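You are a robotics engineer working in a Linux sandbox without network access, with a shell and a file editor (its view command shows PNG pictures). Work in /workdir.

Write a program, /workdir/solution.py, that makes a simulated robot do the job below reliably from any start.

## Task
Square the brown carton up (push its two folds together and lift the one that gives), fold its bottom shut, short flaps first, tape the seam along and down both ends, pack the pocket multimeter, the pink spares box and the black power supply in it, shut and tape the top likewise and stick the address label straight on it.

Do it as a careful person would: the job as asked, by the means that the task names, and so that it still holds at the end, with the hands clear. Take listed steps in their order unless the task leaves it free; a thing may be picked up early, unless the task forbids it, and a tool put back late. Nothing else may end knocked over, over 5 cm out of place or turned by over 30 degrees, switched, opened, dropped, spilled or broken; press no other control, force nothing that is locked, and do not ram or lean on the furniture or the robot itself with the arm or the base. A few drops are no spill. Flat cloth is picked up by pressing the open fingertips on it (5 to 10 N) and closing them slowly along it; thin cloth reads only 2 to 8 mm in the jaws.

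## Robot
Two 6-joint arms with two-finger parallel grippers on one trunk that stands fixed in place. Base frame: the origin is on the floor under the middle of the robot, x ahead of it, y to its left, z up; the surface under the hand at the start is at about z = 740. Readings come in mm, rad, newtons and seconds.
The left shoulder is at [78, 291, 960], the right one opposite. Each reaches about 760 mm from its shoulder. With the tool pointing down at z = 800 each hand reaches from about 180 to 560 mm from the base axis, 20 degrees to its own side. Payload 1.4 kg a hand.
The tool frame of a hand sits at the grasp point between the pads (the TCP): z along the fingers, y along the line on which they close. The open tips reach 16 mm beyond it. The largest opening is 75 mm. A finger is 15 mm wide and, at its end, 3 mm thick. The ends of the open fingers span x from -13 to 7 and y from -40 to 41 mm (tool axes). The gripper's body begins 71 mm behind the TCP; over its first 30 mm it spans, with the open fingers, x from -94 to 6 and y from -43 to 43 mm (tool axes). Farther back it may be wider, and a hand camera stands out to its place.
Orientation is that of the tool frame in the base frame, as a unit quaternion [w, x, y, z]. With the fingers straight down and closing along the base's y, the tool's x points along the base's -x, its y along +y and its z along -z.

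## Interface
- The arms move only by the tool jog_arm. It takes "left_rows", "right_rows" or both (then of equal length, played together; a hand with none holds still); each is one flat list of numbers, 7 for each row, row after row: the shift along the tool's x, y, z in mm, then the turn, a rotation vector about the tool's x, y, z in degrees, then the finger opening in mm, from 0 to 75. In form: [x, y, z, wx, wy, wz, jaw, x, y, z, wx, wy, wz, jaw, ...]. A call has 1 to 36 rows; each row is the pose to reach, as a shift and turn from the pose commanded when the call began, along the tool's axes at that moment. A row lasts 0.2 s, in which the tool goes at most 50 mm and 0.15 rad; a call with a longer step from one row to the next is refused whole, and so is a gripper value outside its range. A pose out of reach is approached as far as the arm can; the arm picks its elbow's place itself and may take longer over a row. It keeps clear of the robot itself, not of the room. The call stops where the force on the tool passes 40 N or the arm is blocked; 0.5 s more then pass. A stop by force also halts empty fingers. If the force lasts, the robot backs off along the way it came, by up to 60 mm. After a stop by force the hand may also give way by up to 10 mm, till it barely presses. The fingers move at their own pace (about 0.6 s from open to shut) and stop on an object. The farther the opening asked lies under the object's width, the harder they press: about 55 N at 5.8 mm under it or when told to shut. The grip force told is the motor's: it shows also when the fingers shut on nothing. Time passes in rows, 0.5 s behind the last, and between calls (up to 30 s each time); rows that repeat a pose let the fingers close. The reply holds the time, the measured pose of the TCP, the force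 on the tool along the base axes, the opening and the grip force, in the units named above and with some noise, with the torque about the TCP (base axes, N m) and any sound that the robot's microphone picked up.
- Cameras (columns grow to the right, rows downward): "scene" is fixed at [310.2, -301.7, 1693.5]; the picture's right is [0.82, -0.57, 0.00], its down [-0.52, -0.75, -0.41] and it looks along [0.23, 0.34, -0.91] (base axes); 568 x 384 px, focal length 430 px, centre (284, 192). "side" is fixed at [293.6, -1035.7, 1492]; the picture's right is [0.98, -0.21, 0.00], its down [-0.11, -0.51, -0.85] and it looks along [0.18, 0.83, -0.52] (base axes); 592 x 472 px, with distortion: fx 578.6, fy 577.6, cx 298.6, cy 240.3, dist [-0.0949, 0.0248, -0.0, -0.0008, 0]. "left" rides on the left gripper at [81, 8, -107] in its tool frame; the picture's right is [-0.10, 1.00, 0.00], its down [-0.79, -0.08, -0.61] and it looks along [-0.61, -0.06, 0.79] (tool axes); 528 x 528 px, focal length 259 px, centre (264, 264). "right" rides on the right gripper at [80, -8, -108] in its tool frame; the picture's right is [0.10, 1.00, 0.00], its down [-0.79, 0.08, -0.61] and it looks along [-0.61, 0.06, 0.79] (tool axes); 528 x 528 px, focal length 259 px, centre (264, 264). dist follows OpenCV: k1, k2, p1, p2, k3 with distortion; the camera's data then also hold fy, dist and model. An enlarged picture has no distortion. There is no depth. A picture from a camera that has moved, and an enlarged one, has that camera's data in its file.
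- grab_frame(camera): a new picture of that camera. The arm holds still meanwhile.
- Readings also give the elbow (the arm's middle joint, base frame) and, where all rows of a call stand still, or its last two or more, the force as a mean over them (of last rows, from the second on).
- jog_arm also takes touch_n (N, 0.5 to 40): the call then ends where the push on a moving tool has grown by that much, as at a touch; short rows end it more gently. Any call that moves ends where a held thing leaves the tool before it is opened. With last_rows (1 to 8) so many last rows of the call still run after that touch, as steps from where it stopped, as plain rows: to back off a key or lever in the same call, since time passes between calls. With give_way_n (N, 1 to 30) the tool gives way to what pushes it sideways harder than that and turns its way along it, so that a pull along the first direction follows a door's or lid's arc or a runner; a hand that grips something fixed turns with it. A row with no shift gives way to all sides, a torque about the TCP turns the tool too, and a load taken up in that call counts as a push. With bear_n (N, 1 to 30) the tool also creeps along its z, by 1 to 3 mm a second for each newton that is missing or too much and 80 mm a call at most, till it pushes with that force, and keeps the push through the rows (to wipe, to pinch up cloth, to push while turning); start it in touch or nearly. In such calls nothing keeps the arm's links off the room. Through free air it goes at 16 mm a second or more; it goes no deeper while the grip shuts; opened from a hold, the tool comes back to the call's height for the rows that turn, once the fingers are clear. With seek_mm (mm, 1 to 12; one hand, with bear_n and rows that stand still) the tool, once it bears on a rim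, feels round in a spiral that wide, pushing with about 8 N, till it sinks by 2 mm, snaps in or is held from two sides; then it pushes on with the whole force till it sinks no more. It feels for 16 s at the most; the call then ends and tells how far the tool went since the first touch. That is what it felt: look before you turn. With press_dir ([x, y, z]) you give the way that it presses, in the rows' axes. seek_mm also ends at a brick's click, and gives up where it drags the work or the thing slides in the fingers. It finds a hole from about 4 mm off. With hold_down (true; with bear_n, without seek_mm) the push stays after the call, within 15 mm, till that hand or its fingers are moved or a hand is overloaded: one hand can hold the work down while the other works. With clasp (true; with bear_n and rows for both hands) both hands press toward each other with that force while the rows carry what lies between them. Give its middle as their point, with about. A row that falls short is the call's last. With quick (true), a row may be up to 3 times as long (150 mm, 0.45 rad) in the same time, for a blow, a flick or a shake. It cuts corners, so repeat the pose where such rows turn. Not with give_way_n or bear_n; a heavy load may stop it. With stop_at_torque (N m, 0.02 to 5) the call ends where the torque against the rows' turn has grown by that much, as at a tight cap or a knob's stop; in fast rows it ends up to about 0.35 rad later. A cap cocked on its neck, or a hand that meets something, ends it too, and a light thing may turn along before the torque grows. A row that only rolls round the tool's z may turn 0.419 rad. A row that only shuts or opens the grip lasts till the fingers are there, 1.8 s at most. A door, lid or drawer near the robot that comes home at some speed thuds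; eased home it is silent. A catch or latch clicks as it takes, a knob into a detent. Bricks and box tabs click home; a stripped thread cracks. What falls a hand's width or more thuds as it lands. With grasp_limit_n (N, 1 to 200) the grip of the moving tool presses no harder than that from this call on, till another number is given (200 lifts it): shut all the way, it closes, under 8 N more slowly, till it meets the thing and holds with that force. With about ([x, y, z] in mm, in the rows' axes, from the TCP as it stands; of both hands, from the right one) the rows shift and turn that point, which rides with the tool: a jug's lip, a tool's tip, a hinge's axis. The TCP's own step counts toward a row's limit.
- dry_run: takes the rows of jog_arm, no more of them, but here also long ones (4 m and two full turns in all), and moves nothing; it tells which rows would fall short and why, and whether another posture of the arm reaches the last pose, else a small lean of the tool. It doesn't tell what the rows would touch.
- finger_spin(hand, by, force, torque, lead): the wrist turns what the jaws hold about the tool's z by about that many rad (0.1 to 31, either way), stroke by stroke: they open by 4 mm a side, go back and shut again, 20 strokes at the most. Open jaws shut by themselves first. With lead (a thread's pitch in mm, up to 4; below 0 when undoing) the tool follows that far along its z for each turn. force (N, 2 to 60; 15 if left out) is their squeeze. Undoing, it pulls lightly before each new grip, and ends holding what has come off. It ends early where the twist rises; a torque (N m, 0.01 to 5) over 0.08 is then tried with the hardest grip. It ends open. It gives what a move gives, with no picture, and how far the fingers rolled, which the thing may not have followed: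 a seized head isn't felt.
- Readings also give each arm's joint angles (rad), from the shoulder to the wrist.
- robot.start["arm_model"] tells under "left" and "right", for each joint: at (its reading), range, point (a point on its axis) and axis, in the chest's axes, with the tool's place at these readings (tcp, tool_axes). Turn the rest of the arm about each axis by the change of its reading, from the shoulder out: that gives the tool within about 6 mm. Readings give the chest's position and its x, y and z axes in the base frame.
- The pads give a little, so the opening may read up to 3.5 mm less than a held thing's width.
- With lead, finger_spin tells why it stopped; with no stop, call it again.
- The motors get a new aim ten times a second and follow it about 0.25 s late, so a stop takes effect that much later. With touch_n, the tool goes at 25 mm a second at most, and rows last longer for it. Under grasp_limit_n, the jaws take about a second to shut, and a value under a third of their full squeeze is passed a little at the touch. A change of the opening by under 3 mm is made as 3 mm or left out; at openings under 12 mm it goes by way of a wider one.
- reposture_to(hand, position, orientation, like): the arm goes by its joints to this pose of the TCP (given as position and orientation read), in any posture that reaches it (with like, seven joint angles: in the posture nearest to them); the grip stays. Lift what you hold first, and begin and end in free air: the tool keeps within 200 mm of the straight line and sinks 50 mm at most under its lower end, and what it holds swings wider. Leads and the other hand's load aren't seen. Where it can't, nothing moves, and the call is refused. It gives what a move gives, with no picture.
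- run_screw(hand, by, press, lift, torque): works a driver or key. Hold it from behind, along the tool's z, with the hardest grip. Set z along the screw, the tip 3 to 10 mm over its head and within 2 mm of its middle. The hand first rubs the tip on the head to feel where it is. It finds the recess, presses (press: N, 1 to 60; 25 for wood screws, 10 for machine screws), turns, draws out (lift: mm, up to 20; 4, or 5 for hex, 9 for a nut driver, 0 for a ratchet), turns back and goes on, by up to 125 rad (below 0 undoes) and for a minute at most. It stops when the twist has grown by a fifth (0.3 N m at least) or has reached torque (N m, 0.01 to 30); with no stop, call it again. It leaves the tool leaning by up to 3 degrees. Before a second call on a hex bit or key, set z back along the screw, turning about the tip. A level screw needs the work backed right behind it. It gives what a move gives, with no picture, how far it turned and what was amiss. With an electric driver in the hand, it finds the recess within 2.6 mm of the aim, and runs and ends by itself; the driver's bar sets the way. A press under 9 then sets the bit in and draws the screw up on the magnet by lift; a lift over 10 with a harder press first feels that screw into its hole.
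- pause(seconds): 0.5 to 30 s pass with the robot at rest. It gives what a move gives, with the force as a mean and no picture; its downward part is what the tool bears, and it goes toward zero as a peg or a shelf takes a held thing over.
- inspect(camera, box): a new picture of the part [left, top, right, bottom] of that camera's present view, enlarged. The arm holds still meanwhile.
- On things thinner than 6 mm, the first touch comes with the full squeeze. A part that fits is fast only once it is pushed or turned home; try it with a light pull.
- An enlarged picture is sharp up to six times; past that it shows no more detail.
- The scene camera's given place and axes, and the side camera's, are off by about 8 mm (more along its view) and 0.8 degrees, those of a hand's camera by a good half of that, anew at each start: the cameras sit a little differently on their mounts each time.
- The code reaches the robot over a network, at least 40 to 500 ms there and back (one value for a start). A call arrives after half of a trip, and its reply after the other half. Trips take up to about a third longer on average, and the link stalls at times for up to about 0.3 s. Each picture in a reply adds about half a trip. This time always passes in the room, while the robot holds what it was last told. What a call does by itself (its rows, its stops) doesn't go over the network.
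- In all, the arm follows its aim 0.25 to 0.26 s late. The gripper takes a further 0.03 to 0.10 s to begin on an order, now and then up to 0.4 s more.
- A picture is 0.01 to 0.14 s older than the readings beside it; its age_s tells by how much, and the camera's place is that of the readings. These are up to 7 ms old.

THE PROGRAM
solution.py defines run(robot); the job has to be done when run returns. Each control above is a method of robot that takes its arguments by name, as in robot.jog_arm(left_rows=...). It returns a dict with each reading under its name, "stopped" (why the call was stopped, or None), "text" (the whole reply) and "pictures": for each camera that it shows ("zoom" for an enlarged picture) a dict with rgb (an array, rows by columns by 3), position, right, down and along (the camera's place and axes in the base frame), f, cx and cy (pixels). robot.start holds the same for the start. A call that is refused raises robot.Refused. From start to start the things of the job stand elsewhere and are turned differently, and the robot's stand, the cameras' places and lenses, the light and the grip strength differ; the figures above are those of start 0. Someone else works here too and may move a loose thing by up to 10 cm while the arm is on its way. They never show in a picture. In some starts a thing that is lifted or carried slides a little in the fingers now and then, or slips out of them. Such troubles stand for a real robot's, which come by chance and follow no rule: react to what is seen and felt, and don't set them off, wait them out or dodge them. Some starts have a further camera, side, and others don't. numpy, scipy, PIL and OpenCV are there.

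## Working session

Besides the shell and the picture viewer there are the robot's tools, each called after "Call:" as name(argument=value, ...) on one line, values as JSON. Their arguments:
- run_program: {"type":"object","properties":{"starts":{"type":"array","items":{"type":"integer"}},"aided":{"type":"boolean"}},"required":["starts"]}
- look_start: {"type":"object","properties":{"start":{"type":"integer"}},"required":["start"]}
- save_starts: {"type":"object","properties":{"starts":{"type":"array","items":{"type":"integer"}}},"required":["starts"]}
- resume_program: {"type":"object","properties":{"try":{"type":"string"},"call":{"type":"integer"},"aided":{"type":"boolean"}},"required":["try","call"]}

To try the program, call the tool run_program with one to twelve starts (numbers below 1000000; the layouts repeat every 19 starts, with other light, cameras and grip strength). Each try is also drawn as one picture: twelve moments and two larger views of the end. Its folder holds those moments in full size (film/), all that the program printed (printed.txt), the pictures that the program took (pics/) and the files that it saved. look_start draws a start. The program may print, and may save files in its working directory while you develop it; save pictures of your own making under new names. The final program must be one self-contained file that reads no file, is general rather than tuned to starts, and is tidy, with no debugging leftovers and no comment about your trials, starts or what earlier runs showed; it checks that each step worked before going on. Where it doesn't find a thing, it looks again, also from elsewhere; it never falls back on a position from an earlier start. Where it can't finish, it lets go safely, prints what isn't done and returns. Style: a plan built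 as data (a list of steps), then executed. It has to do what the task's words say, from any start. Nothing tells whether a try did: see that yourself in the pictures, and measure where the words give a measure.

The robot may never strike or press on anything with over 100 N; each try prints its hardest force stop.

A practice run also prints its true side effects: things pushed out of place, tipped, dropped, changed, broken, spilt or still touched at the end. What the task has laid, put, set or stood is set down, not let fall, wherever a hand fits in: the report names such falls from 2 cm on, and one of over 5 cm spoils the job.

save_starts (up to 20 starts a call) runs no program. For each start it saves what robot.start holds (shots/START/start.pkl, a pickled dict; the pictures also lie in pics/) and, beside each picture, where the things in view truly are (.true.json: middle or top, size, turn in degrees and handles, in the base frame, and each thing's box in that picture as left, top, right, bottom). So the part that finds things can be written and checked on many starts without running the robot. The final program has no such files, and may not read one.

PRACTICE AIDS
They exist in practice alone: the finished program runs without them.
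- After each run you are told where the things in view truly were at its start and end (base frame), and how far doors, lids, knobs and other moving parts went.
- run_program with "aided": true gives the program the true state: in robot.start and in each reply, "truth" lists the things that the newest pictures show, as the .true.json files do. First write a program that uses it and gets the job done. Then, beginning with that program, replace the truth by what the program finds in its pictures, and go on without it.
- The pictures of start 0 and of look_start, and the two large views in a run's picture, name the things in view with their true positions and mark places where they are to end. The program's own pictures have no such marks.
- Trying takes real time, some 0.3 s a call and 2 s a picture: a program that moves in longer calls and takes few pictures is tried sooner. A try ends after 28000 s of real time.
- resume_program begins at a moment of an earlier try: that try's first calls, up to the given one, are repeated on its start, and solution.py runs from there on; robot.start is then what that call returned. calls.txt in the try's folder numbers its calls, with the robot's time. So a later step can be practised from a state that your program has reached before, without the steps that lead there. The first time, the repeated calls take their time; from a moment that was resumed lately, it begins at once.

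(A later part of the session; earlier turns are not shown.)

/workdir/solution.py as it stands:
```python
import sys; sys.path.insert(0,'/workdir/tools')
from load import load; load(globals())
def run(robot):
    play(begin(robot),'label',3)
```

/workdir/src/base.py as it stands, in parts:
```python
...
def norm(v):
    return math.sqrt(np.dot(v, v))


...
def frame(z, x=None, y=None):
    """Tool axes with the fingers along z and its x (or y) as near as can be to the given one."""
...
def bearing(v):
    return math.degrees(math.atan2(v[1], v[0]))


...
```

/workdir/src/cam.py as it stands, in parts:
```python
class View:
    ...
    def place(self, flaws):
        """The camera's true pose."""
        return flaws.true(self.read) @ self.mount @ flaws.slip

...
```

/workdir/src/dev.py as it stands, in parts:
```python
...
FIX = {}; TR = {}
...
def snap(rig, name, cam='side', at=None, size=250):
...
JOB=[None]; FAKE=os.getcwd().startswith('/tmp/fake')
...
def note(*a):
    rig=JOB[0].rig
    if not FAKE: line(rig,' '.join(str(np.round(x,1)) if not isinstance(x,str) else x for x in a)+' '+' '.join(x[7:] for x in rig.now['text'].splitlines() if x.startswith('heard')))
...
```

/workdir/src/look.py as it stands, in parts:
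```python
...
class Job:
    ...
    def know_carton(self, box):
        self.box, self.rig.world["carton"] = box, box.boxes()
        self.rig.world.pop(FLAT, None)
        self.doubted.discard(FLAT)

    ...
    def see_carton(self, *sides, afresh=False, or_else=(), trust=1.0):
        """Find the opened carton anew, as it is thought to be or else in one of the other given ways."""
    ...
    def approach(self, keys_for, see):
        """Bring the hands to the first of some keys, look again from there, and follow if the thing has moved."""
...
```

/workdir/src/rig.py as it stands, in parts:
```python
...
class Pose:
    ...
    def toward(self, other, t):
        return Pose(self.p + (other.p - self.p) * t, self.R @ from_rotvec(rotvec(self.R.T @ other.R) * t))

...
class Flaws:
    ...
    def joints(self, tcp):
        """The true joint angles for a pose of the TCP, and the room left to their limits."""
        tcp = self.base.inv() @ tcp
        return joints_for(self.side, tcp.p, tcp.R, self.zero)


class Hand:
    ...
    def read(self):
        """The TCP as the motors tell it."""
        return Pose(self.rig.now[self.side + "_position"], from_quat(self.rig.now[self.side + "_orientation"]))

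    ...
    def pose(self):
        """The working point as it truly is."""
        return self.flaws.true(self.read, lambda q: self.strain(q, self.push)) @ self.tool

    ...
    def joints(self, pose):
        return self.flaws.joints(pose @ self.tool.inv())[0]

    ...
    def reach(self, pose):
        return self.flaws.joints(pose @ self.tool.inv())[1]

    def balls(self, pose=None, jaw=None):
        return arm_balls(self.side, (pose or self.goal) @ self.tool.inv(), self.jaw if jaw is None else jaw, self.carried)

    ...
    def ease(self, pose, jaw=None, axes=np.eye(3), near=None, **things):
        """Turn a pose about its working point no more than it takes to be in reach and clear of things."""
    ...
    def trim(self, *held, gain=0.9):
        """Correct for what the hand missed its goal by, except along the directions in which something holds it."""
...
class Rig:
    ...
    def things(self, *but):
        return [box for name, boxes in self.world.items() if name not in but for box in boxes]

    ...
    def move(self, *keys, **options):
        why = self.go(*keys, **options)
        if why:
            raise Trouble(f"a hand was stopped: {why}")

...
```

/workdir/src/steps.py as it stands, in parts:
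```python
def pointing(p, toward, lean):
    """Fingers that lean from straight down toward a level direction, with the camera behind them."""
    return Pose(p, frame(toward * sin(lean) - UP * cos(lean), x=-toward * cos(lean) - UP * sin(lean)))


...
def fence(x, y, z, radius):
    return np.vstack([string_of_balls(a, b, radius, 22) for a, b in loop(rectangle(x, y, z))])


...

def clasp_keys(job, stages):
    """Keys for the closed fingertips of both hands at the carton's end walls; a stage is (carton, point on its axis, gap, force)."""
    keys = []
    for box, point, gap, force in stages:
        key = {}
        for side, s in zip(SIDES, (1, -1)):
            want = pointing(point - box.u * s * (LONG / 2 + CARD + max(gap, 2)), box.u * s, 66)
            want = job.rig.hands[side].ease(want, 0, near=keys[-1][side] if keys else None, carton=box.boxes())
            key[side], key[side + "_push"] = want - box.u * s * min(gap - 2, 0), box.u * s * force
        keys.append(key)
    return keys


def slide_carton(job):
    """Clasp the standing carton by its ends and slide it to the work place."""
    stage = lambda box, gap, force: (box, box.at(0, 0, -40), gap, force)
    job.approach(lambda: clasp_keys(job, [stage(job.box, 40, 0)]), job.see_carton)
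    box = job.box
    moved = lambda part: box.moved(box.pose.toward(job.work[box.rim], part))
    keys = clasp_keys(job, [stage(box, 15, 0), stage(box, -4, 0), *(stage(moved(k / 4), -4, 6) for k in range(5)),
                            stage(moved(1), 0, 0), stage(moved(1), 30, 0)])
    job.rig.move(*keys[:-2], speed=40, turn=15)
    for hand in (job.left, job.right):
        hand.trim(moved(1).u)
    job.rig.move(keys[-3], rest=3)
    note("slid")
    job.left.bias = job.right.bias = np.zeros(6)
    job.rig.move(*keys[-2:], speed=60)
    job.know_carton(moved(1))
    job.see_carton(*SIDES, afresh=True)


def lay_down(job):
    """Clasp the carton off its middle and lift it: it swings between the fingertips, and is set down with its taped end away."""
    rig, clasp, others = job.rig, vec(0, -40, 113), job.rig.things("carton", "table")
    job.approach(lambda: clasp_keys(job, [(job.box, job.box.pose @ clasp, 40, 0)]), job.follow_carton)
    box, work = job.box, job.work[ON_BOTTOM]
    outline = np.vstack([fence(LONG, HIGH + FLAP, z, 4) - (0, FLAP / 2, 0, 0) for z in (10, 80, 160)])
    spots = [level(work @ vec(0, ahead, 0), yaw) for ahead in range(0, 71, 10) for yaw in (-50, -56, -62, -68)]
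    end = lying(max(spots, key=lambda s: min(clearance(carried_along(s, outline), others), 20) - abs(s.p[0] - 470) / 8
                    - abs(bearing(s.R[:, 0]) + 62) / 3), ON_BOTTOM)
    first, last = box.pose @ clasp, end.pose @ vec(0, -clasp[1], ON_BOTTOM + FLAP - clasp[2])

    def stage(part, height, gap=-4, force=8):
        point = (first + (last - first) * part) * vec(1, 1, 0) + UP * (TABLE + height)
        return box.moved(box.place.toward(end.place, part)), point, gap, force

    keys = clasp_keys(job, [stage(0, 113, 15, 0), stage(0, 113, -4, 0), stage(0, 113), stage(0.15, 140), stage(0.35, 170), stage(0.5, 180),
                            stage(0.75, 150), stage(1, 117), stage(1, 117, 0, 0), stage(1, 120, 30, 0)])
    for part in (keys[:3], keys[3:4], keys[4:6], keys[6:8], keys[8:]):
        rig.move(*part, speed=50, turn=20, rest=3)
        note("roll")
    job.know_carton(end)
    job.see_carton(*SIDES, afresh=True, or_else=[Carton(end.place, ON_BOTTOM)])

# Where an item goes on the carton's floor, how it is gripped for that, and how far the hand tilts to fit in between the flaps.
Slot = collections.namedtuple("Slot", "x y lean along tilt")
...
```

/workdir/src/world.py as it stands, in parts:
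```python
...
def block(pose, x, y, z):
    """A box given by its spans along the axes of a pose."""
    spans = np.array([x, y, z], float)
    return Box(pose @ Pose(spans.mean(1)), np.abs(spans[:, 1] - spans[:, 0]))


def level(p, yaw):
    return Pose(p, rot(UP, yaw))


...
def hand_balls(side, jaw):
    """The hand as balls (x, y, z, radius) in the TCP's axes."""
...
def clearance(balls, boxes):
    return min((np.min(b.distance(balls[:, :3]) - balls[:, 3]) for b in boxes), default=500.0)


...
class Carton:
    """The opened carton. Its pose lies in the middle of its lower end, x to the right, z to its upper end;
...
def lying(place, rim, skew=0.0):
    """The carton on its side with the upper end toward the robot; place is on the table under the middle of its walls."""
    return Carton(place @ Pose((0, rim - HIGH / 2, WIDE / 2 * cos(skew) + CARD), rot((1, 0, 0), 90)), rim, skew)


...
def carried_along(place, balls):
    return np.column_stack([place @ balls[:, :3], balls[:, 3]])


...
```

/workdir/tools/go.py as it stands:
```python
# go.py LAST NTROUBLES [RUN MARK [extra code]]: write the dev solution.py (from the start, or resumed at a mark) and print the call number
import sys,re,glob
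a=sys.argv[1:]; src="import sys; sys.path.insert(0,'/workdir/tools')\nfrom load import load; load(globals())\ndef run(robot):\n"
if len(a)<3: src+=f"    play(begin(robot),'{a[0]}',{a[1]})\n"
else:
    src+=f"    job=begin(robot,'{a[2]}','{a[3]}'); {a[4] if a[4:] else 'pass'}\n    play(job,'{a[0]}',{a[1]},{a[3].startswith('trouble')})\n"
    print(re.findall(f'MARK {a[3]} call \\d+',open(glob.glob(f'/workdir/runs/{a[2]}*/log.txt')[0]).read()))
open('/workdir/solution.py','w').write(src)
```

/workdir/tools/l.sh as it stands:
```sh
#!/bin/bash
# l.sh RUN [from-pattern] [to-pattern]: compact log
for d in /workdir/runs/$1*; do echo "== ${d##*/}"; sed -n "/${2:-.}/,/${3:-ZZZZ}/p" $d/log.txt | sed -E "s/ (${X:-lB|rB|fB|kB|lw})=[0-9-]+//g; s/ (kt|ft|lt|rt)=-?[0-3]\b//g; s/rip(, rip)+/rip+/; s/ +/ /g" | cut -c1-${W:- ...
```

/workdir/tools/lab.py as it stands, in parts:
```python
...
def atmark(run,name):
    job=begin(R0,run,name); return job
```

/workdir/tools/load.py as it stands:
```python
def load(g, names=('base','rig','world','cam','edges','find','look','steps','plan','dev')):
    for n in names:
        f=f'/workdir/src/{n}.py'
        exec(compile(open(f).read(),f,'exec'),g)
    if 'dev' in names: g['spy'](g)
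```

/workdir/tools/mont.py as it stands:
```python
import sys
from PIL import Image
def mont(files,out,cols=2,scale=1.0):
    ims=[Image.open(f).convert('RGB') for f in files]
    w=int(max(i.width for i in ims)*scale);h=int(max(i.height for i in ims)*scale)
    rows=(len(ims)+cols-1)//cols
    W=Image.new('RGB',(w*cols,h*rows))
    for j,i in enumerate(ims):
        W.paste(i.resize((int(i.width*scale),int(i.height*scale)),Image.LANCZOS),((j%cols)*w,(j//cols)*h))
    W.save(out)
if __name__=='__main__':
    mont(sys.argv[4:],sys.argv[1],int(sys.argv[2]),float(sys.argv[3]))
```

```bash
cd /workdir && cat > /tmp/w/t2.py <<'E'
exec(open('/workdir/tools/lab.py').read())
job=atmark('062_start16','tape'); rng=np.random.default_rng(0)
Rs=Rotation.random(12000,random_state=1).as_matrix()
for (x,y,yaw,z) in ((415,-170,-50,113),(450,-170,-50,113),(440,-150,-56,180),(465,-145,-62,117),(440,-160,-70,113)):
    pl=level((x,y,TABLE),yaw); u=pl.R[:,0]
    for side,s in (('right',1),):
        h=job.rig.hands[side]; p=pl@vec(s*(LONG/2+CARD+2),-40,z); out=[]
        for R in Rs:
            if -s*R[:,2]@u<0.3: continue
            g=Pose(p,R)
            if h.reach(g)<0.17: continue
            b=h.balls(g,0); d=b[:,:3]-p; a=s*d@u-b[:,3]; r=np.linalg.norm(d-np.outer(d@u,u),axis=1)
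            m=(r<175)&(r>14)
            if clearance(b,[TABLE_TOP]+STAND)<10: continue
            out.append((np.degrees(np.arctan2(a[m],r[m])).min(),R))
        out.sort(key=lambda o:-o[0])
        print((x,y,yaw,z),side,[(round(a),np.round(pl.R.T@R[:,2]*100).astype(int).tolist(),np.round(pl.R.T@R[:,0]*100).astype(int).tolist(),np.degrees(h.joints(Pose(p,R))[3:]).round().astype(int).tolist()) for a,R in out[:3]])
E
python3 /tmp/w/t2.py
```

```text
(415, -170, -50, 113) right [(11, [-64, 63, -45], [-35, 28, 89], [77, 33, 49]), (11, [-59, 55, -59], [-43, -84, -35], [76, 38, -47]), (10, [-60, 67, -44], [-33, 30, 90], [70, 31, 54])]
(450, -170, -50, 113) right [(10, [-60, 67, -44], [-33, 30, 90], [74, 30, 57]), (10, [-59, 73, -35], [-34, -62, -71], [77, 22, -70]), (8, [-59, 51, -63], [-25, 63, 74], [75, 43, 79])]
(440, -150, -56, 180) right [(13, [-67, 60, -44], [-36, 26, 90], [77, 30, 59]), (12, [-62, 69, -38], [-43, -70, -57], [70, 23, -48]), (10, [-64, 67, -38], [-13, -58, -80], [74, 23, -73])]
(465, -145, -62, 117) right [(19, [-73, 59, -35], [-21, -67, -71], [69, 21, -65]), (19, [-73, 66, -19], [-17, 10, 98], [70, 14, 52]), (18, [-69, 62, -38], [-36, -74, -57], [59, 23, -46])]
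(440, -160, -70, 113) right [(25, [-81, 55, -19], [-18, 7, 98], [77, 17, 39]), (23, [-77, 52, -38], [-25, -78, -57], [63, 24, -56]), (21, [-77, 45, -45], [-40, -89, -19], [69, 29, -35])]
```

```bash
cd /workdir && cat >> src/dev.py <<'E'
def snap_on(tag,size=120,at=None):
    """take zoomed pictures whenever note(tag) is called"""
    g=globals(); old=g['note']
    def n2(*a):
        old(*a); rig=JOB[0].rig
        if a[0]==tag:
            for c in FIX: snap(rig,tag,c,at() if at else (rig.left.pose.p+rig.right.pose.p)/2,size)
    g['note']=n2
E
python3 tools/go.py up 1 062_start16 tape "snap_on('roll',210)"
```

```text
['MARK tape call 256']
```

Call:
resume_program(try="062_start16", call=256, aided=true)

```text
start 16: the program ran to its end; ended at 769 s after 30 calls; force stops 0; side effects: none; picture: runs/063_start16/film.png
truly, at the start (base frame, mm): pocket multimeter middle [457.0, 198.0, 754.0], turned -113.0 degrees; brown carton inside top [332.0, -247.0, 818.0], turned -73.0 degrees; pink spares box middle [360.0, 77.0, 754.0], turned 102.0 degrees; black power supply middle [459.0, 17.0, 755.0], turned 12.0 degrees; address label middle [602.0, 72.0, 815.0], turned -71.0 degrees; brown carton left wall middle [362.0, -201.0, 748.0], turned to 2.0 degrees (shut 90.0, open 0.0); brown carton left bottom flap middle [283.0, -226.0, 748.0], turned to 0.0 degrees (shut 90.0, open 0.0); brown carton left top flap middle [441.0, -177.0, 748.0], turned to 0.0 degrees (shut 90.0, open 0.0); brown carton front bottom flap middle [290.0, -260.0, 742.0], turned to 0.0 degrees (shut 90.0, open 0.0); brown carton front top flap middle [455.0, -210.0, 742.0], turned to 0.0 degrees (shut 90.0, open 0.0); brown carton back wall middle [416.0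, -378.0, 751.0], turned to 178.0 degrees (shut 90.0, open 0.0); brown carton back bottom flap middle [334.0, -404.0, 751.0], turned to 0.0 degrees (shut 90.0, open 0.0); brown carton back top flap middle [499.0, -353.0, 751.0], turned to 0.0 degrees (shut 90.0, open 0.0); carton leaflet middle [702.0, -235.0, 873.0], turned -85.0 degrees; label feeder middle [627.0, 81.0, 777.0], turned -71.0 degrees
truly, at the end (base frame, mm): brown carton middle [407.0, -171.0, 864.0], turned -61.0 degrees; pocket multimeter middle [457.0, 198.0, 754.0], turned -113.0 degrees; brown carton inside top [474.0, -133.0, 906.0], turned -61.0 degrees; pink spares box middle [357.0, 135.0, 754.0], turned 110.0 degrees; black power supply middle [482.0, 86.0, 755.0], turned -69.0 degrees; address label middle [602.0, 72.0, 815.0], turned -71.0 degrees; brown carton left bottom flap middle [438.0, -73.0, 907.0], turned to 91.6 degrees (shut 90.0, open 0.0); brown carton front bottom flap middle [440.0, -152.0, 912.0], turned to 90.3 degrees (shut 90.0, open 0.0); brown carton left wall middle [421.0, -38.0, 864.0], turned to 87.4 degrees (shut 90.0, open 0.0); brown carton right bottom flap middle [513.0, -200.0, 908.0], turned to 90.0 degrees (shut 90.0, open 0.0); brown carton right wall middle [530.0, -234.0, 864.0], turned to 87.4 degrees (shut 90.0, open 0.0); brown carton back bottom flap middle [511.0, -120.0, 912.0], turned to 90.3 degrees (shut 90.0, open 0.0); brown carton front top flap middle [407.0, -171.0, 778.0], turned to 0.1 degrees (shut 90.0, open 0.0); brown carton left top flap middle [421.0, -38.0, 782.0], turned to 0.1 degrees (shut 90.0, open 0.0); brown carton back wall middle [544.0, -102.0, 864.0], turned to 92.6 degrees (shut 90.0, open 0.0); brown carton right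 top flap middle [530.0, -234.0, 782.0], turned to 0.0 degrees (shut 90.0, open 0.0)
truly, parts that move: brown carton left wall turns from 90 (shut) to 0 (open) degrees: 2 at the start, 2 to 135 on the way, 87.4 at the end; brown carton left bottom flap turns from 90 (shut) to 0 (open) degrees: 0 at the start, 0 to 151.3 on the way, 91.6 at the end; brown carton left top flap turns from 90 (shut) to 0 (open) degrees: 0 at the start, 0 to 0.1 on the way, 0.1 at the end; brown carton front bottom flap turns from 90 (shut) to 0 (open) degrees: 0 at the start, -7.6 to 90.4 on the way, 90.3 at the end; brown carton front top flap turns from 90 (shut) to 0 (open) degrees: 0 at the start, 0 to 2 on the way, 0.1 at the end; brown carton back wall turns from 90 (shut) to 0 (open) degrees: 178 at the start, 45 to 178 on the way, 92.6 at the end; brown carton back bottom flap turns from 90 (shut) to 0 (open) degrees: 0 at the start, -2.2 to 90.3 on the way, 90.3 at the end; brown carton back top flap turns from 90 (shut) to 0 (open) degrees: 0 at the start, 0 to 2.3 on the way, 1.1 at the end
```

```bash
cd /workdir && tools/l.sh 063 | head -12; ls runs/063*/s0*png; python3 tools/mont.py v/a.png 3 0.8 $(ls runs/063*/s0*png | head -6)
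```

```text
== 063_start16
 see box p1 e0.46 d0.4 moved [4.6 0.3] err [-2. -0.2] 0.0 skew 4/3 [90 90 90 90] 1s
roll lm-3,12,-16 F-10,14,-1 rm9,-6,2 F11,-13,6 C 334 -215 866 -52 90
roll lm-6,8,-15 F-9,10,-3 rm6,-4,-2 F7,-9,1 C 344 -217 880 -48 92
roll lm-5,7,-14 F-7,10,-3 rm4,-8,-5 F8,-11,0 C 370 -200 911 -54 87
roll lm-3,7,-8 F-7,12,1 rm0,-9,-2 F2,-12,3 C 405 -172 864 -61 90
roll lm0,0,-1 F1,-1,-1 rm-2,-2,-2 F2,0,0 C 407 -171 864 -61 90
 see box p13 e0.23 d0.3 UNSURE moved [47.2 0.7] err [ 4.4 31.1] -0.4 skew 1/3 [ 2 0 0 -1] 1s
 see box p13 e0.21 d0.3 UNSURE moved [10.7 0. ] err [-0.2 -5.3] -1.0 skew -0/3 [-1 -1 2 -2] 1s
 see box p15 e0.18 d0.2 UNSURE moved [60. 0.9] err [15.5 42.2] -0.2 skew -2/3 [-4 2 2 4] 1s
 see box p15 e0.38 d0.2 moved [12.9 1.4] err [ 0.4 -3.1] 0.3 skew 0/3 [ 0 0 -1 -1] 1s
MARK up call 286 t=768
runs/063_start16/s003_roll_side.png
runs/063_start16/s004_roll_scene.png
runs/063_start16/s005_roll_side.png
runs/063_start16/s006_roll_scene.png
runs/063_start16/s007_roll_side.png
runs/063_start16/s008_roll_scene.png
runs/063_start16/s009_roll_side.png
runs/063_start16/s010_roll_scene.png
runs/063_start16/s011_roll_side.png
runs/063_start16/s012_roll_scene.png
```

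View /workdir/v/a.png

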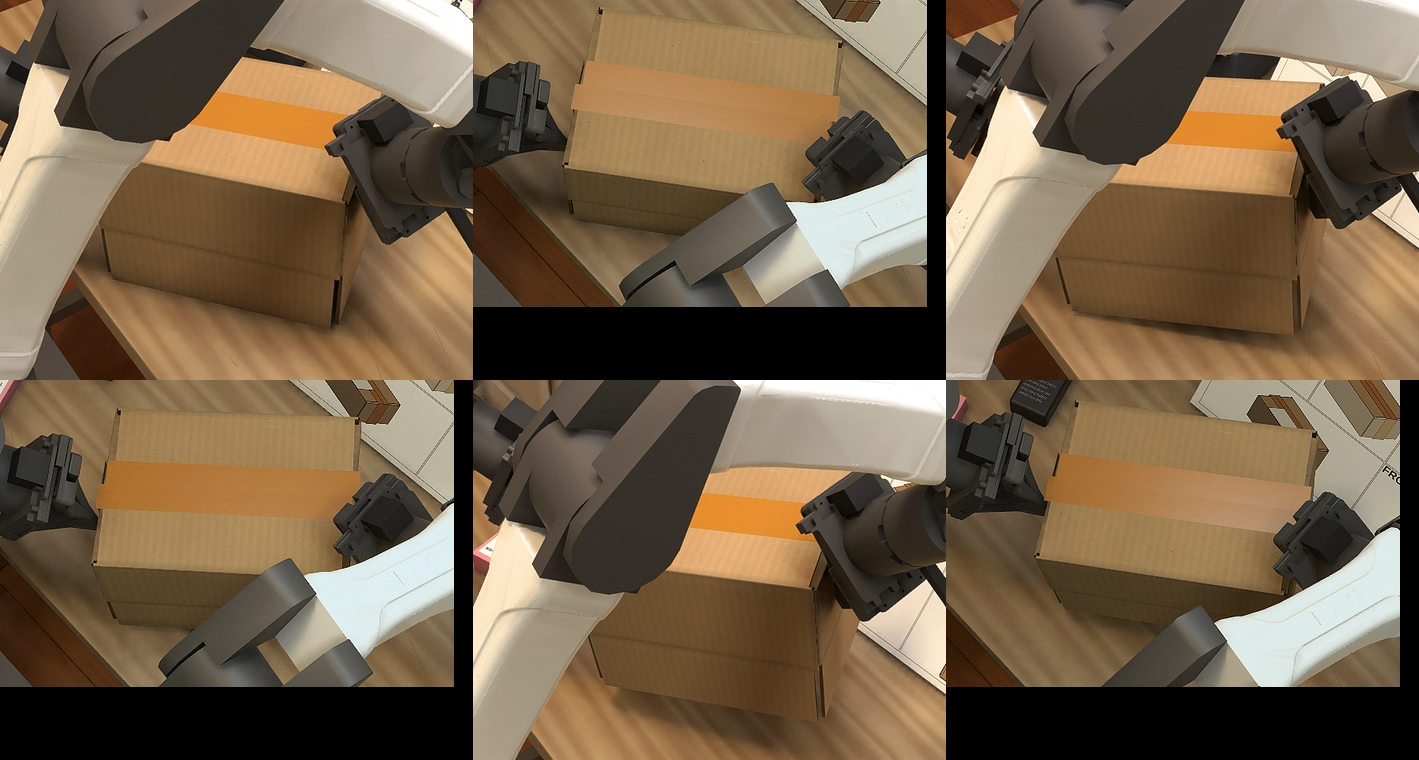

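```bash
cd /workdir && python3 - <<'E'
import re
s=open('src/steps.py').read()
a=s.index('def clasp_keys'); b=s.index('def slide_carton')
s=s[:a]+'''def clasp_keys(job, stages):
    """Keys for the closed fingertips of both hands at the carton's end walls; a stage is (carton, point on its axis, gap, force).
    Each hand keeps as steep to its wall as it can, so that nothing but its tip touches."""
    keys, others = [{} for _ in stages], job.rig.things("carton")
    for (side, hand), s in zip(job.rig.hands.items(), (1, -1)):
        poses = lambda R: [Pose(point - box.u * s * (LONG / 2 + CARD + gap), box.place.R @ R) for box, point, gap, _ in stages]

        def merit(way):
            R, aslant = way
            if (reach := min(hand.reach(pose) for pose in poses(R))) < 0.1:
                return reach - 1000
            x, y, z, radius = carried_along(Pose((0, 0, 0), R) @ TIP.inv(), hand_balls(side, 0)).T
            steep = np.degrees(np.arctan2(-s * x - radius, np.hypot(y, z)))[np.hypot(y, z) > 14].min()
            room = min(clearance(hand.balls(pose, 0), others) for pose in poses(R)[::3])
            return min(steep, 14) + 60 * min(reach, 0.2) + min(room, 15) - aslant / 100

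        ways = [(rot(UP, s * swing) @ pointing(UP * 0, vec(s, 0, 0), lean).R @ rot(UP, roll), abs(swing) + abs(lean - 66) + abs(roll) / 3)
                for swing in range(-32, 57, 8) for lean in range(42, 83, 8) for roll in range(-90, 91, 15)]
        for key, pose, (box, _, _, force) in zip(keys, poses(max(ways, key=merit)[0]), stages):
            key[side], key[side + "_push"] = pose, box.u * s * force
    return keys


'''+s[b:]
open('src/steps.py','w').write(s)
E
sed -n '/^def slide_carton/,/^# Where an item/p' src/steps.py | head -5
python3 - <<'E'
s=open('/workdir/src/steps.py').read()
a=s.index('def slide_carton'); b=s.index('# Where an item goes')
s=s[:a]+'''def slide_carton(job):
    """Clasp the standing carton by its ends and slide it to the work place."""
    moved = lambda part: job.box.moved(job.box.pose.toward(job.work[job.box.rim], part))
    stages = ((0, 40, 0), (0, 15, 0), (0, -4, 0), *((k / 4, -4, 6) for k in range(5)), (1, 0, 0), (1, 30, 0))
    keys = job.approach(lambda: clasp_keys(job, [(moved(part), moved(part).at(0, 0, -40), *rest) for part, *rest in stages]), job.see_carton)
    job.rig.move(*keys[1:-2], speed=40, turn=15)
    for hand in (job.left, job.right):
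        hand.trim(moved(1).u)
    job.rig.move(keys[-3], rest=3)
    note("slid")
    job.left.bias = job.right.bias = np.zeros(6)
    job.rig.move(*keys[-2:], speed=60)
    job.know_carton(moved(1))
    job.see_carton(*SIDES, afresh=True)


def lay_down(job):
    """Clasp the carton off its middle and lift it: it swings between the fingertips, and is set down with its taped end away."""
    rig, clasp, others = job.rig, vec(0, -40, 113), job.rig.things("carton", "table")
    outline = np.vstack([fence(LONG, HIGH + FLAP, z, 4) - (0, FLAP / 2, 0, 0) for z in (10, 80, 160)])
    spots = [level(job.work[ON_BOTTOM] @ vec(0, ahead, 0), yaw) for ahead in range(0, 71, 10) for yaw in (-50, -56, -62, -68)]
    end = lying(max(spots, key=lambda s: min(clearance(carried_along(s, outline), others), 20) - abs(s.p[0] - 470) / 8
                    - abs(bearing(s.R[:, 0]) + 62) / 3), ON_BOTTOM)

    def stage(part, height, gap=-6, force=8):
        first, last = job.box.pose @ clasp, end.pose @ vec(0, -clasp[1], ON_BOTTOM + FLAP - clasp[2])
        point = (first + (last - first) * part) * vec(1, 1, 0) + UP * (TABLE + height)
        return job.box.moved(job.box.place.toward(end.place, part)), point, gap, force

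    stages = ((0, 113, 40, 0), (0, 113, 15, 0), (0, 113, -4, 0), (0, 113, -4), (0.15, 140, -4), (0.35, 170, -4), (0.5, 180, -4), (0.75, 150, -4), (1, 117, -4),
              (1, 117, 0, 0), (1, 120, 30, 0))
    keys = job.approach(lambda: clasp_keys(job, [stage(*s) for s in stages]), job.follow_carton)
    for part in (keys[1:4], keys[4:5], keys[5:7], keys[7:9], keys[9:]):
        rig.move(*part, speed=50, turn=20, rest=3)
        note("roll")
    unturned = job.box.moved(end.place)
    job.know_carton(end)
    job.see_carton(*SIDES, afresh=True, or_else=[Carton(end.place, ON_BOTTOM), unturned])


'''+s[b:]
s=s.replace('def stage(part, height, gap=-6, force=8)','def stage(part, height, gap=-4, force=8)').replace('''(0, 113, -4), (0.15, 140, -4), (0.35, 170, -4), (0.5, 180, -4), (0.75, 150, -4), (1, 117, -4),
              (1''','''(0, 113), (0.15, 140), (0.35, 170), (0.5, 180), (0.75, 150), (1, 117),
              (1''')
open('/workdir/src/steps.py','w').write(s)
E
cat > /tmp/w/t3.py <<'E'
exec(open('/workdir/tools/lab.py').read())
for run in ('062_start16','062_start10','062_start0'):
    job=atmark(run,'tape')
    def ap(keys_for,see):
        t=time.time(); ks=keys_for(); print(run,round(time.time()-t,1))
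        for s,sg in zip(SIDES,(1,-1)):
            h=job.rig.hands[s]; R=job.box.place.R.T@ks[0][s].R
            x, y, z, radius = carried_along(Pose((0, 0, 0), R) @ TIP.inv(), hand_balls(s, 0)).T
            print('  ',s,np.round(R[:,2]*100),np.round(R[:,0]*100),'steep',np.degrees(np.arctan2(-sg * x - radius, np.hypot(y, z)))[np.hypot(y, z) > 14].min().round(1),'reach',np.round([h.reach(k[s])*100 for k in ks]),round(min(h.room(k[s],0,but=('carton',),alone=True) for k in ks)))
        raise Stop
    job.approach=ap
    try: lay_down(job)
    except Stop: pass
E
python3 /tmp/w/t3.py
```

```text
def slide_carton(job):
    """Clasp the standing carton by its ends and slide it to the work place."""
    stage = lambda box, gap, force: (box, box.at(0, 0, -40), gap, force)
    job.approach(lambda: clasp_keys(job, [stage(job.box, 40, 0)]), job.see_carton)
    box = job.box
062_start16 2.8
   left [ 88. -39. -28.] [ -1.  55. -83.] steep 17.5 reach [37. 43. 47. 47. 61. 66. 70. 72. 58. 58. 54.] 15
   right [-51.  76. -41.] [-43. -63. -65.] steep 3.1 reach [25. 38. 37. 37. 36. 36. 37. 39. 43. 42. 40.] 88
062_start10 2.8
   left [ 92. -26. -28.] [ -9.  55. -83.] steep 16.0 reach [32. 38. 42. 42. 55. 61. 64. 65. 61. 61. 57.] 16
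   right [-51.  76. -41.] [-43. -63. -65.] steep 3.1 reach [24. 39. 38. 38. 38. 38. 39. 41. 45. 44. 42.] 63
062_start0 2.6
   left [ 88. -39. -28.] [ -1.  55. -83.] steep 17.5 reach [27. 33. 37. 37. 51. 63. 67. 70. 63. 62. 58.] 16
   right [-51.  76. -41.] [-22. -57. -79.] steep 2.4 reach [20. 34. 39. 39. 38. 38. 39. 42. 46. 45. 43.] 74
```

```bash
cd /workdir && python3 - <<'E'
s=open('src/steps.py').read()
a=s.index('def clasp_keys'); b=s.index('def slide_carton')
s=s[:a]+'''CLASP_AXES = {"left": pointing(UP, vec(1, 0, 0), 66).R, "right": frame((-0.75, 0.5, -0.45), x=(-0.25, -0.8, -0.55))}


def clasp_keys(job, stages):
    """Keys for the closed fingertips of both hands at the carton's end walls; a stage is (carton, point on its axis, gap, force).
    The rest of each hand keeps clear of the plane of its wall."""
    keys = []
    for box, point, gap, force in stages:
        key, half = {}, LONG / 2 + CARD + max(gap, 2)
        swept = [block(Pose(point, box.place.R), (-half, half), (-165, 165), (-165, 165))]
        for side, s in zip(SIDES, (1, -1)):
            want = Pose(point - box.u * s * half, box.place.R @ CLASP_AXES[side])
            want = job.rig.hands[side].ease(want, 0, near=keys[-1][side] if keys else None, carton=swept)
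            key[side], key[side + "_push"] = want - box.u * s * min(gap - 2, 0), box.u * s * force
        keys.append(key)
    return keys


'''+s[b:]
open('src/steps.py','w').write(s)
t=open('/tmp/w/t3.py').read()
t=t.replace("""            h=job.rig.hands[s]; R=job.box.place.R.T@ks[0][s].R
""","""          for j in (0,3,6,8):
            h=job.rig.hands[s]; R=rot(UP,-bearing(ks[max(j,3)]['left_push']))@ks[j][s].R
""").replace("np.round([h.reach(k[s])*100 for k in ks]),round(min(h.room(k[s],0,but=('carton',),alone=True) for k in ks))","round(h.reach(ks[j][s]),2),round(h.room(ks[j][s],0,but=('carton',),alone=True))").replace("'062_start10',","")
open('/tmp/w/t3.py','w').write(t)
E
python3 /tmp/w/t3.py
```

```text
062_start16 0.3
   left [ 95. -20. -23.] [-24.  -6. -97.] steep 11.1 reach 0.26 14
   left [ 98.   0. -22.] [-22.   0. -98.] steep 14.8 reach 0.38 19
   left [ 98.   0. -22.] [-22.  -0. -98.] steep 14.8 reach 0.61 79
   left [ 98.   0. -22.] [-22.  -0. -98.] steep 14.8 reach 0.45 23
   right [-54.  69. -49.] [-41. -72. -56.] steep 4.9 reach 0.17 106
   right [-60.  60. -52.] [-27. -77. -58.] steep 9.5 reach 0.2 109
   right [-59.  61. -53.] [-25. -76. -59.] steep 8.3 reach 0.26 156
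   right [-74.  51. -45.] [-23. -81. -54.] steep 20.0 reach 0.21 96
062_start0 0.3
   left [ 96. -18. -23.] [-24.  -6. -97.] steep 11.4 reach 0.17 14
   left [ 98.  -0. -22.] [-22.   0. -98.] steep 14.8 reach 0.29 19
   left [ 98.   0. -22.] [-22.  -0. -98.] steep 14.8 reach 0.57 79
   left [ 98.   0. -22.] [-22.  -0. -98.] steep 14.8 reach 0.33 45
   right [-51.  74. -44.] [-47. -67. -57.] steep 3.1 reach 0.16 99
   right [-57.  63. -53.] [-29. -76. -59.] steep 7.6 reach 0.2 109
   right [-58.  60. -56.] [-24. -78. -58.] steep 7.3 reach 0.2 156
   right [-72.  52. -45.] [-24. -80. -54.] steep 19.0 reach 0.22 106
```

```bash
cd /workdir && python3 tools/go.py stood 1 062_start16 tape "pass"
```

```text
['MARK tape call 256']
```

Call:
resume_program(try="062_start16", call=256, aided=true)

```text
start 16: the program ran to its end; ended at 790 s after 28 calls; force stops 0; side effects: none; picture: runs/064_start16/film.png
truly, at the start (base frame, mm): pocket multimeter middle [457.0, 198.0, 754.0], turned -113.0 degrees; brown carton inside top [332.0, -247.0, 818.0], turned -73.0 degrees; pink spares box middle [360.0, 77.0, 754.0], turned 102.0 degrees; black power supply middle [459.0, 17.0, 755.0], turned 12.0 degrees; address label middle [602.0, 72.0, 815.0], turned -71.0 degrees; brown carton left wall middle [362.0, -201.0, 748.0], turned to 2.0 degrees (shut 90.0, open 0.0); brown carton left bottom flap middle [283.0, -226.0, 748.0], turned to 0.0 degrees (shut 90.0, open 0.0); brown carton left top flap middle [441.0, -177.0, 748.0], turned to 0.0 degrees (shut 90.0, open 0.0); brown carton front bottom flap middle [290.0, -260.0, 742.0], turned to 0.0 degrees (shut 90.0, open 0.0); brown carton front top flap middle [455.0, -210.0, 742.0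], turned to 0.0 degrees (shut 90.0, open 0.0); brown carton back wall middle [416.0, -378.0, 751.0], turned to 178.0 degrees (shut 90.0, open 0.0); brown carton back bottom flap middle [334.0, -404.0, 751.0], turned to 0.0 degrees (shut 90.0, open 0.0); brown carton back top flap middle [499.0, -353.0, 751.0], turned to 0.0 degrees (shut 90.0, open 0.0); carton leaflet middle [702.0, -235.0, 873.0], turned -85.0 degrees; label feeder middle [627.0, 81.0, 777.0], turned -71.0 degrees
truly, at the end (base frame, mm): brown carton middle [485.0, -124.0, 790.0], turned -60.0 degrees; pocket multimeter middle [457.0, 198.0, 754.0], turned -113.0 degrees; brown carton inside top [419.0, -162.0, 748.0], turned -60.0 degrees; pink spares box middle [357.0, 135.0, 754.0], turned 110.0 degrees; black power supply middle [482.0, 86.0, 755.0], turned -69.0 degrees; address label middle [602.0, 72.0, 815.0], turned -71.0 degrees; brown carton left top flap middle [364.0, -67.0, 872.0], turned to 0.1 degrees (shut 90.0, open 0.0); brown carton back top flap middle [356.0, -205.0, 876.0], turned to 1.1 degrees (shut 90.0, open 0.0); brown carton front top flap middle [486.0, -123.0, 876.0], turned to -0.7 degrees (shut 90.0, open 0.0); brown carton right top flap middle [476.0, -261.0, 872.0], turned to 0.4 degrees (shut 90.0, open 0.0); brown carton left wall middle [364.0, -67.0, 790.0], turned to 87.4 degrees (shut 90.0, open 0.0); brown carton back wall middle [355.0, -205.0, 790.0], turned to 92.6 degrees (shut 90.0, open 0.0); brown carton right wall middle [476.0, -262.0, 790.0], turned to 87.4 degrees (shut 90.0, open 0.0); brown carton left bottom flap middle [385.0, -100.0, 746.0], turned to 90.0 degrees (shut 90.0, open 0.0); brown carton back bottom flap middle [388.0,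 -186.0, 742.0], turned to 90.3 degrees (shut 90.0, open 0.0); brown carton front bottom flap middle [452.0, -143.0, 742.0], turned to 90.3 degrees (shut 90.0, open 0.0)
truly, parts that move: brown carton left wall turns from 90 (shut) to 0 (open) degrees: 2 at the start, 2 to 87.5 on the way, 87.4 at the end; brown carton left bottom flap turns from 90 (shut) to 0 (open) degrees: 0 at the start, 0 to 91.7 on the way, 90 at the end; brown carton left top flap turns from 90 (shut) to 0 (open) degrees: 0 at the start, 0 to 0.1 on the way, 0.1 at the end; brown carton front bottom flap turns from 90 (shut) to 0 (open) degrees: 0 at the start, 0 to 90.3 on the way, 90.3 at the end; brown carton front top flap turns from 90 (shut) to 0 (open) degrees: 0 at the start, -1.7 to 1.4 on the way, -0.7 at the end; brown carton back wall turns from 90 (shut) to 0 (open) degrees: 178 at the start, 92.6 to 178 on the way, 92.6 at the end; brown carton back bottom flap turns from 90 (shut) to 0 (open) degrees: 0 at the start, 0 to 90.3 on the way, 90.3 at the end; brown carton back top flap turns from 90 (shut) to 0 (open) degrees: 0 at the start, 0 to 1.3 on the way, 1.1 at the end
```

```bash
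cd /workdir && tools/l.sh 064 | head -22
```

```text
== 064_start16
 see box p1 e0.40 d0.7 moved [2.5 0.8] err [-0.2 -1.3] 0.5 skew 3/3 [90 90 90 90] 1s
roll lm-2,0,0 F-8,9,-1 rm7,-4,-2 F9,-11,3 C 348 -222 864 -48 90
roll lm1,-1,3 F-7,7,-2 rm6,-8,-10 F8,-9,-3 C 362 -215 893 -50 99
roll lm3,-1,3 F-7,10,-1 rm4,-9,-10 F4,-9,-2 C 406 -188 952 -55 146
roll lm4,4,-3 F-8,12,2 rm1,-6,-2 F2,-10,2 C 458 -149 897 -63 179
roll lm0,0,-1 F1,-1,-2 rm0,0,-1 F-2,1,0 C 456 -147 895 -62 180
 see box p3 e0.44 d0.2 moved [8. 0.4] err [ 0.3 -0.4] -0.5 skew -3/3 [0 0 0 1] 1s
 see box p3 e0.08 d0.2 UNSURE moved [131.5 1.6] err [-67.2 121.6] -1.7 skew 5/3 [0 0 2 0] 1s
 see box p3 e0.11 d0.5 UNSURE moved [75.5 27.6] err [-13.7 -68.3] -27.7 skew 5/3 [90 90 90 90] 1s
MARK up call 271 t=752
 see box p5 e0.61 d0.5 moved [2.4 0.5] err [2.5 1.3] 0.1 skew -3/3 [0 0 0 1] 1s
pinch 3.0 lm0,0,-6 F2,-3,-2 rm-1,2,-1 F-1,1,-1 C 527 -107 897 -62 144
down 3.0 lm-1,3,-2 F1,0,0 rm-1,2,-1 F0,0,0 C 484 -123 803 -60 92
 see box p6 e0.51 d0.2 moved [4.4 0.1] err [ 0. -0.2] 0.0 skew -3/3 [ 0 0 0 -1] 1s
MARK stood call 284 t=789
```

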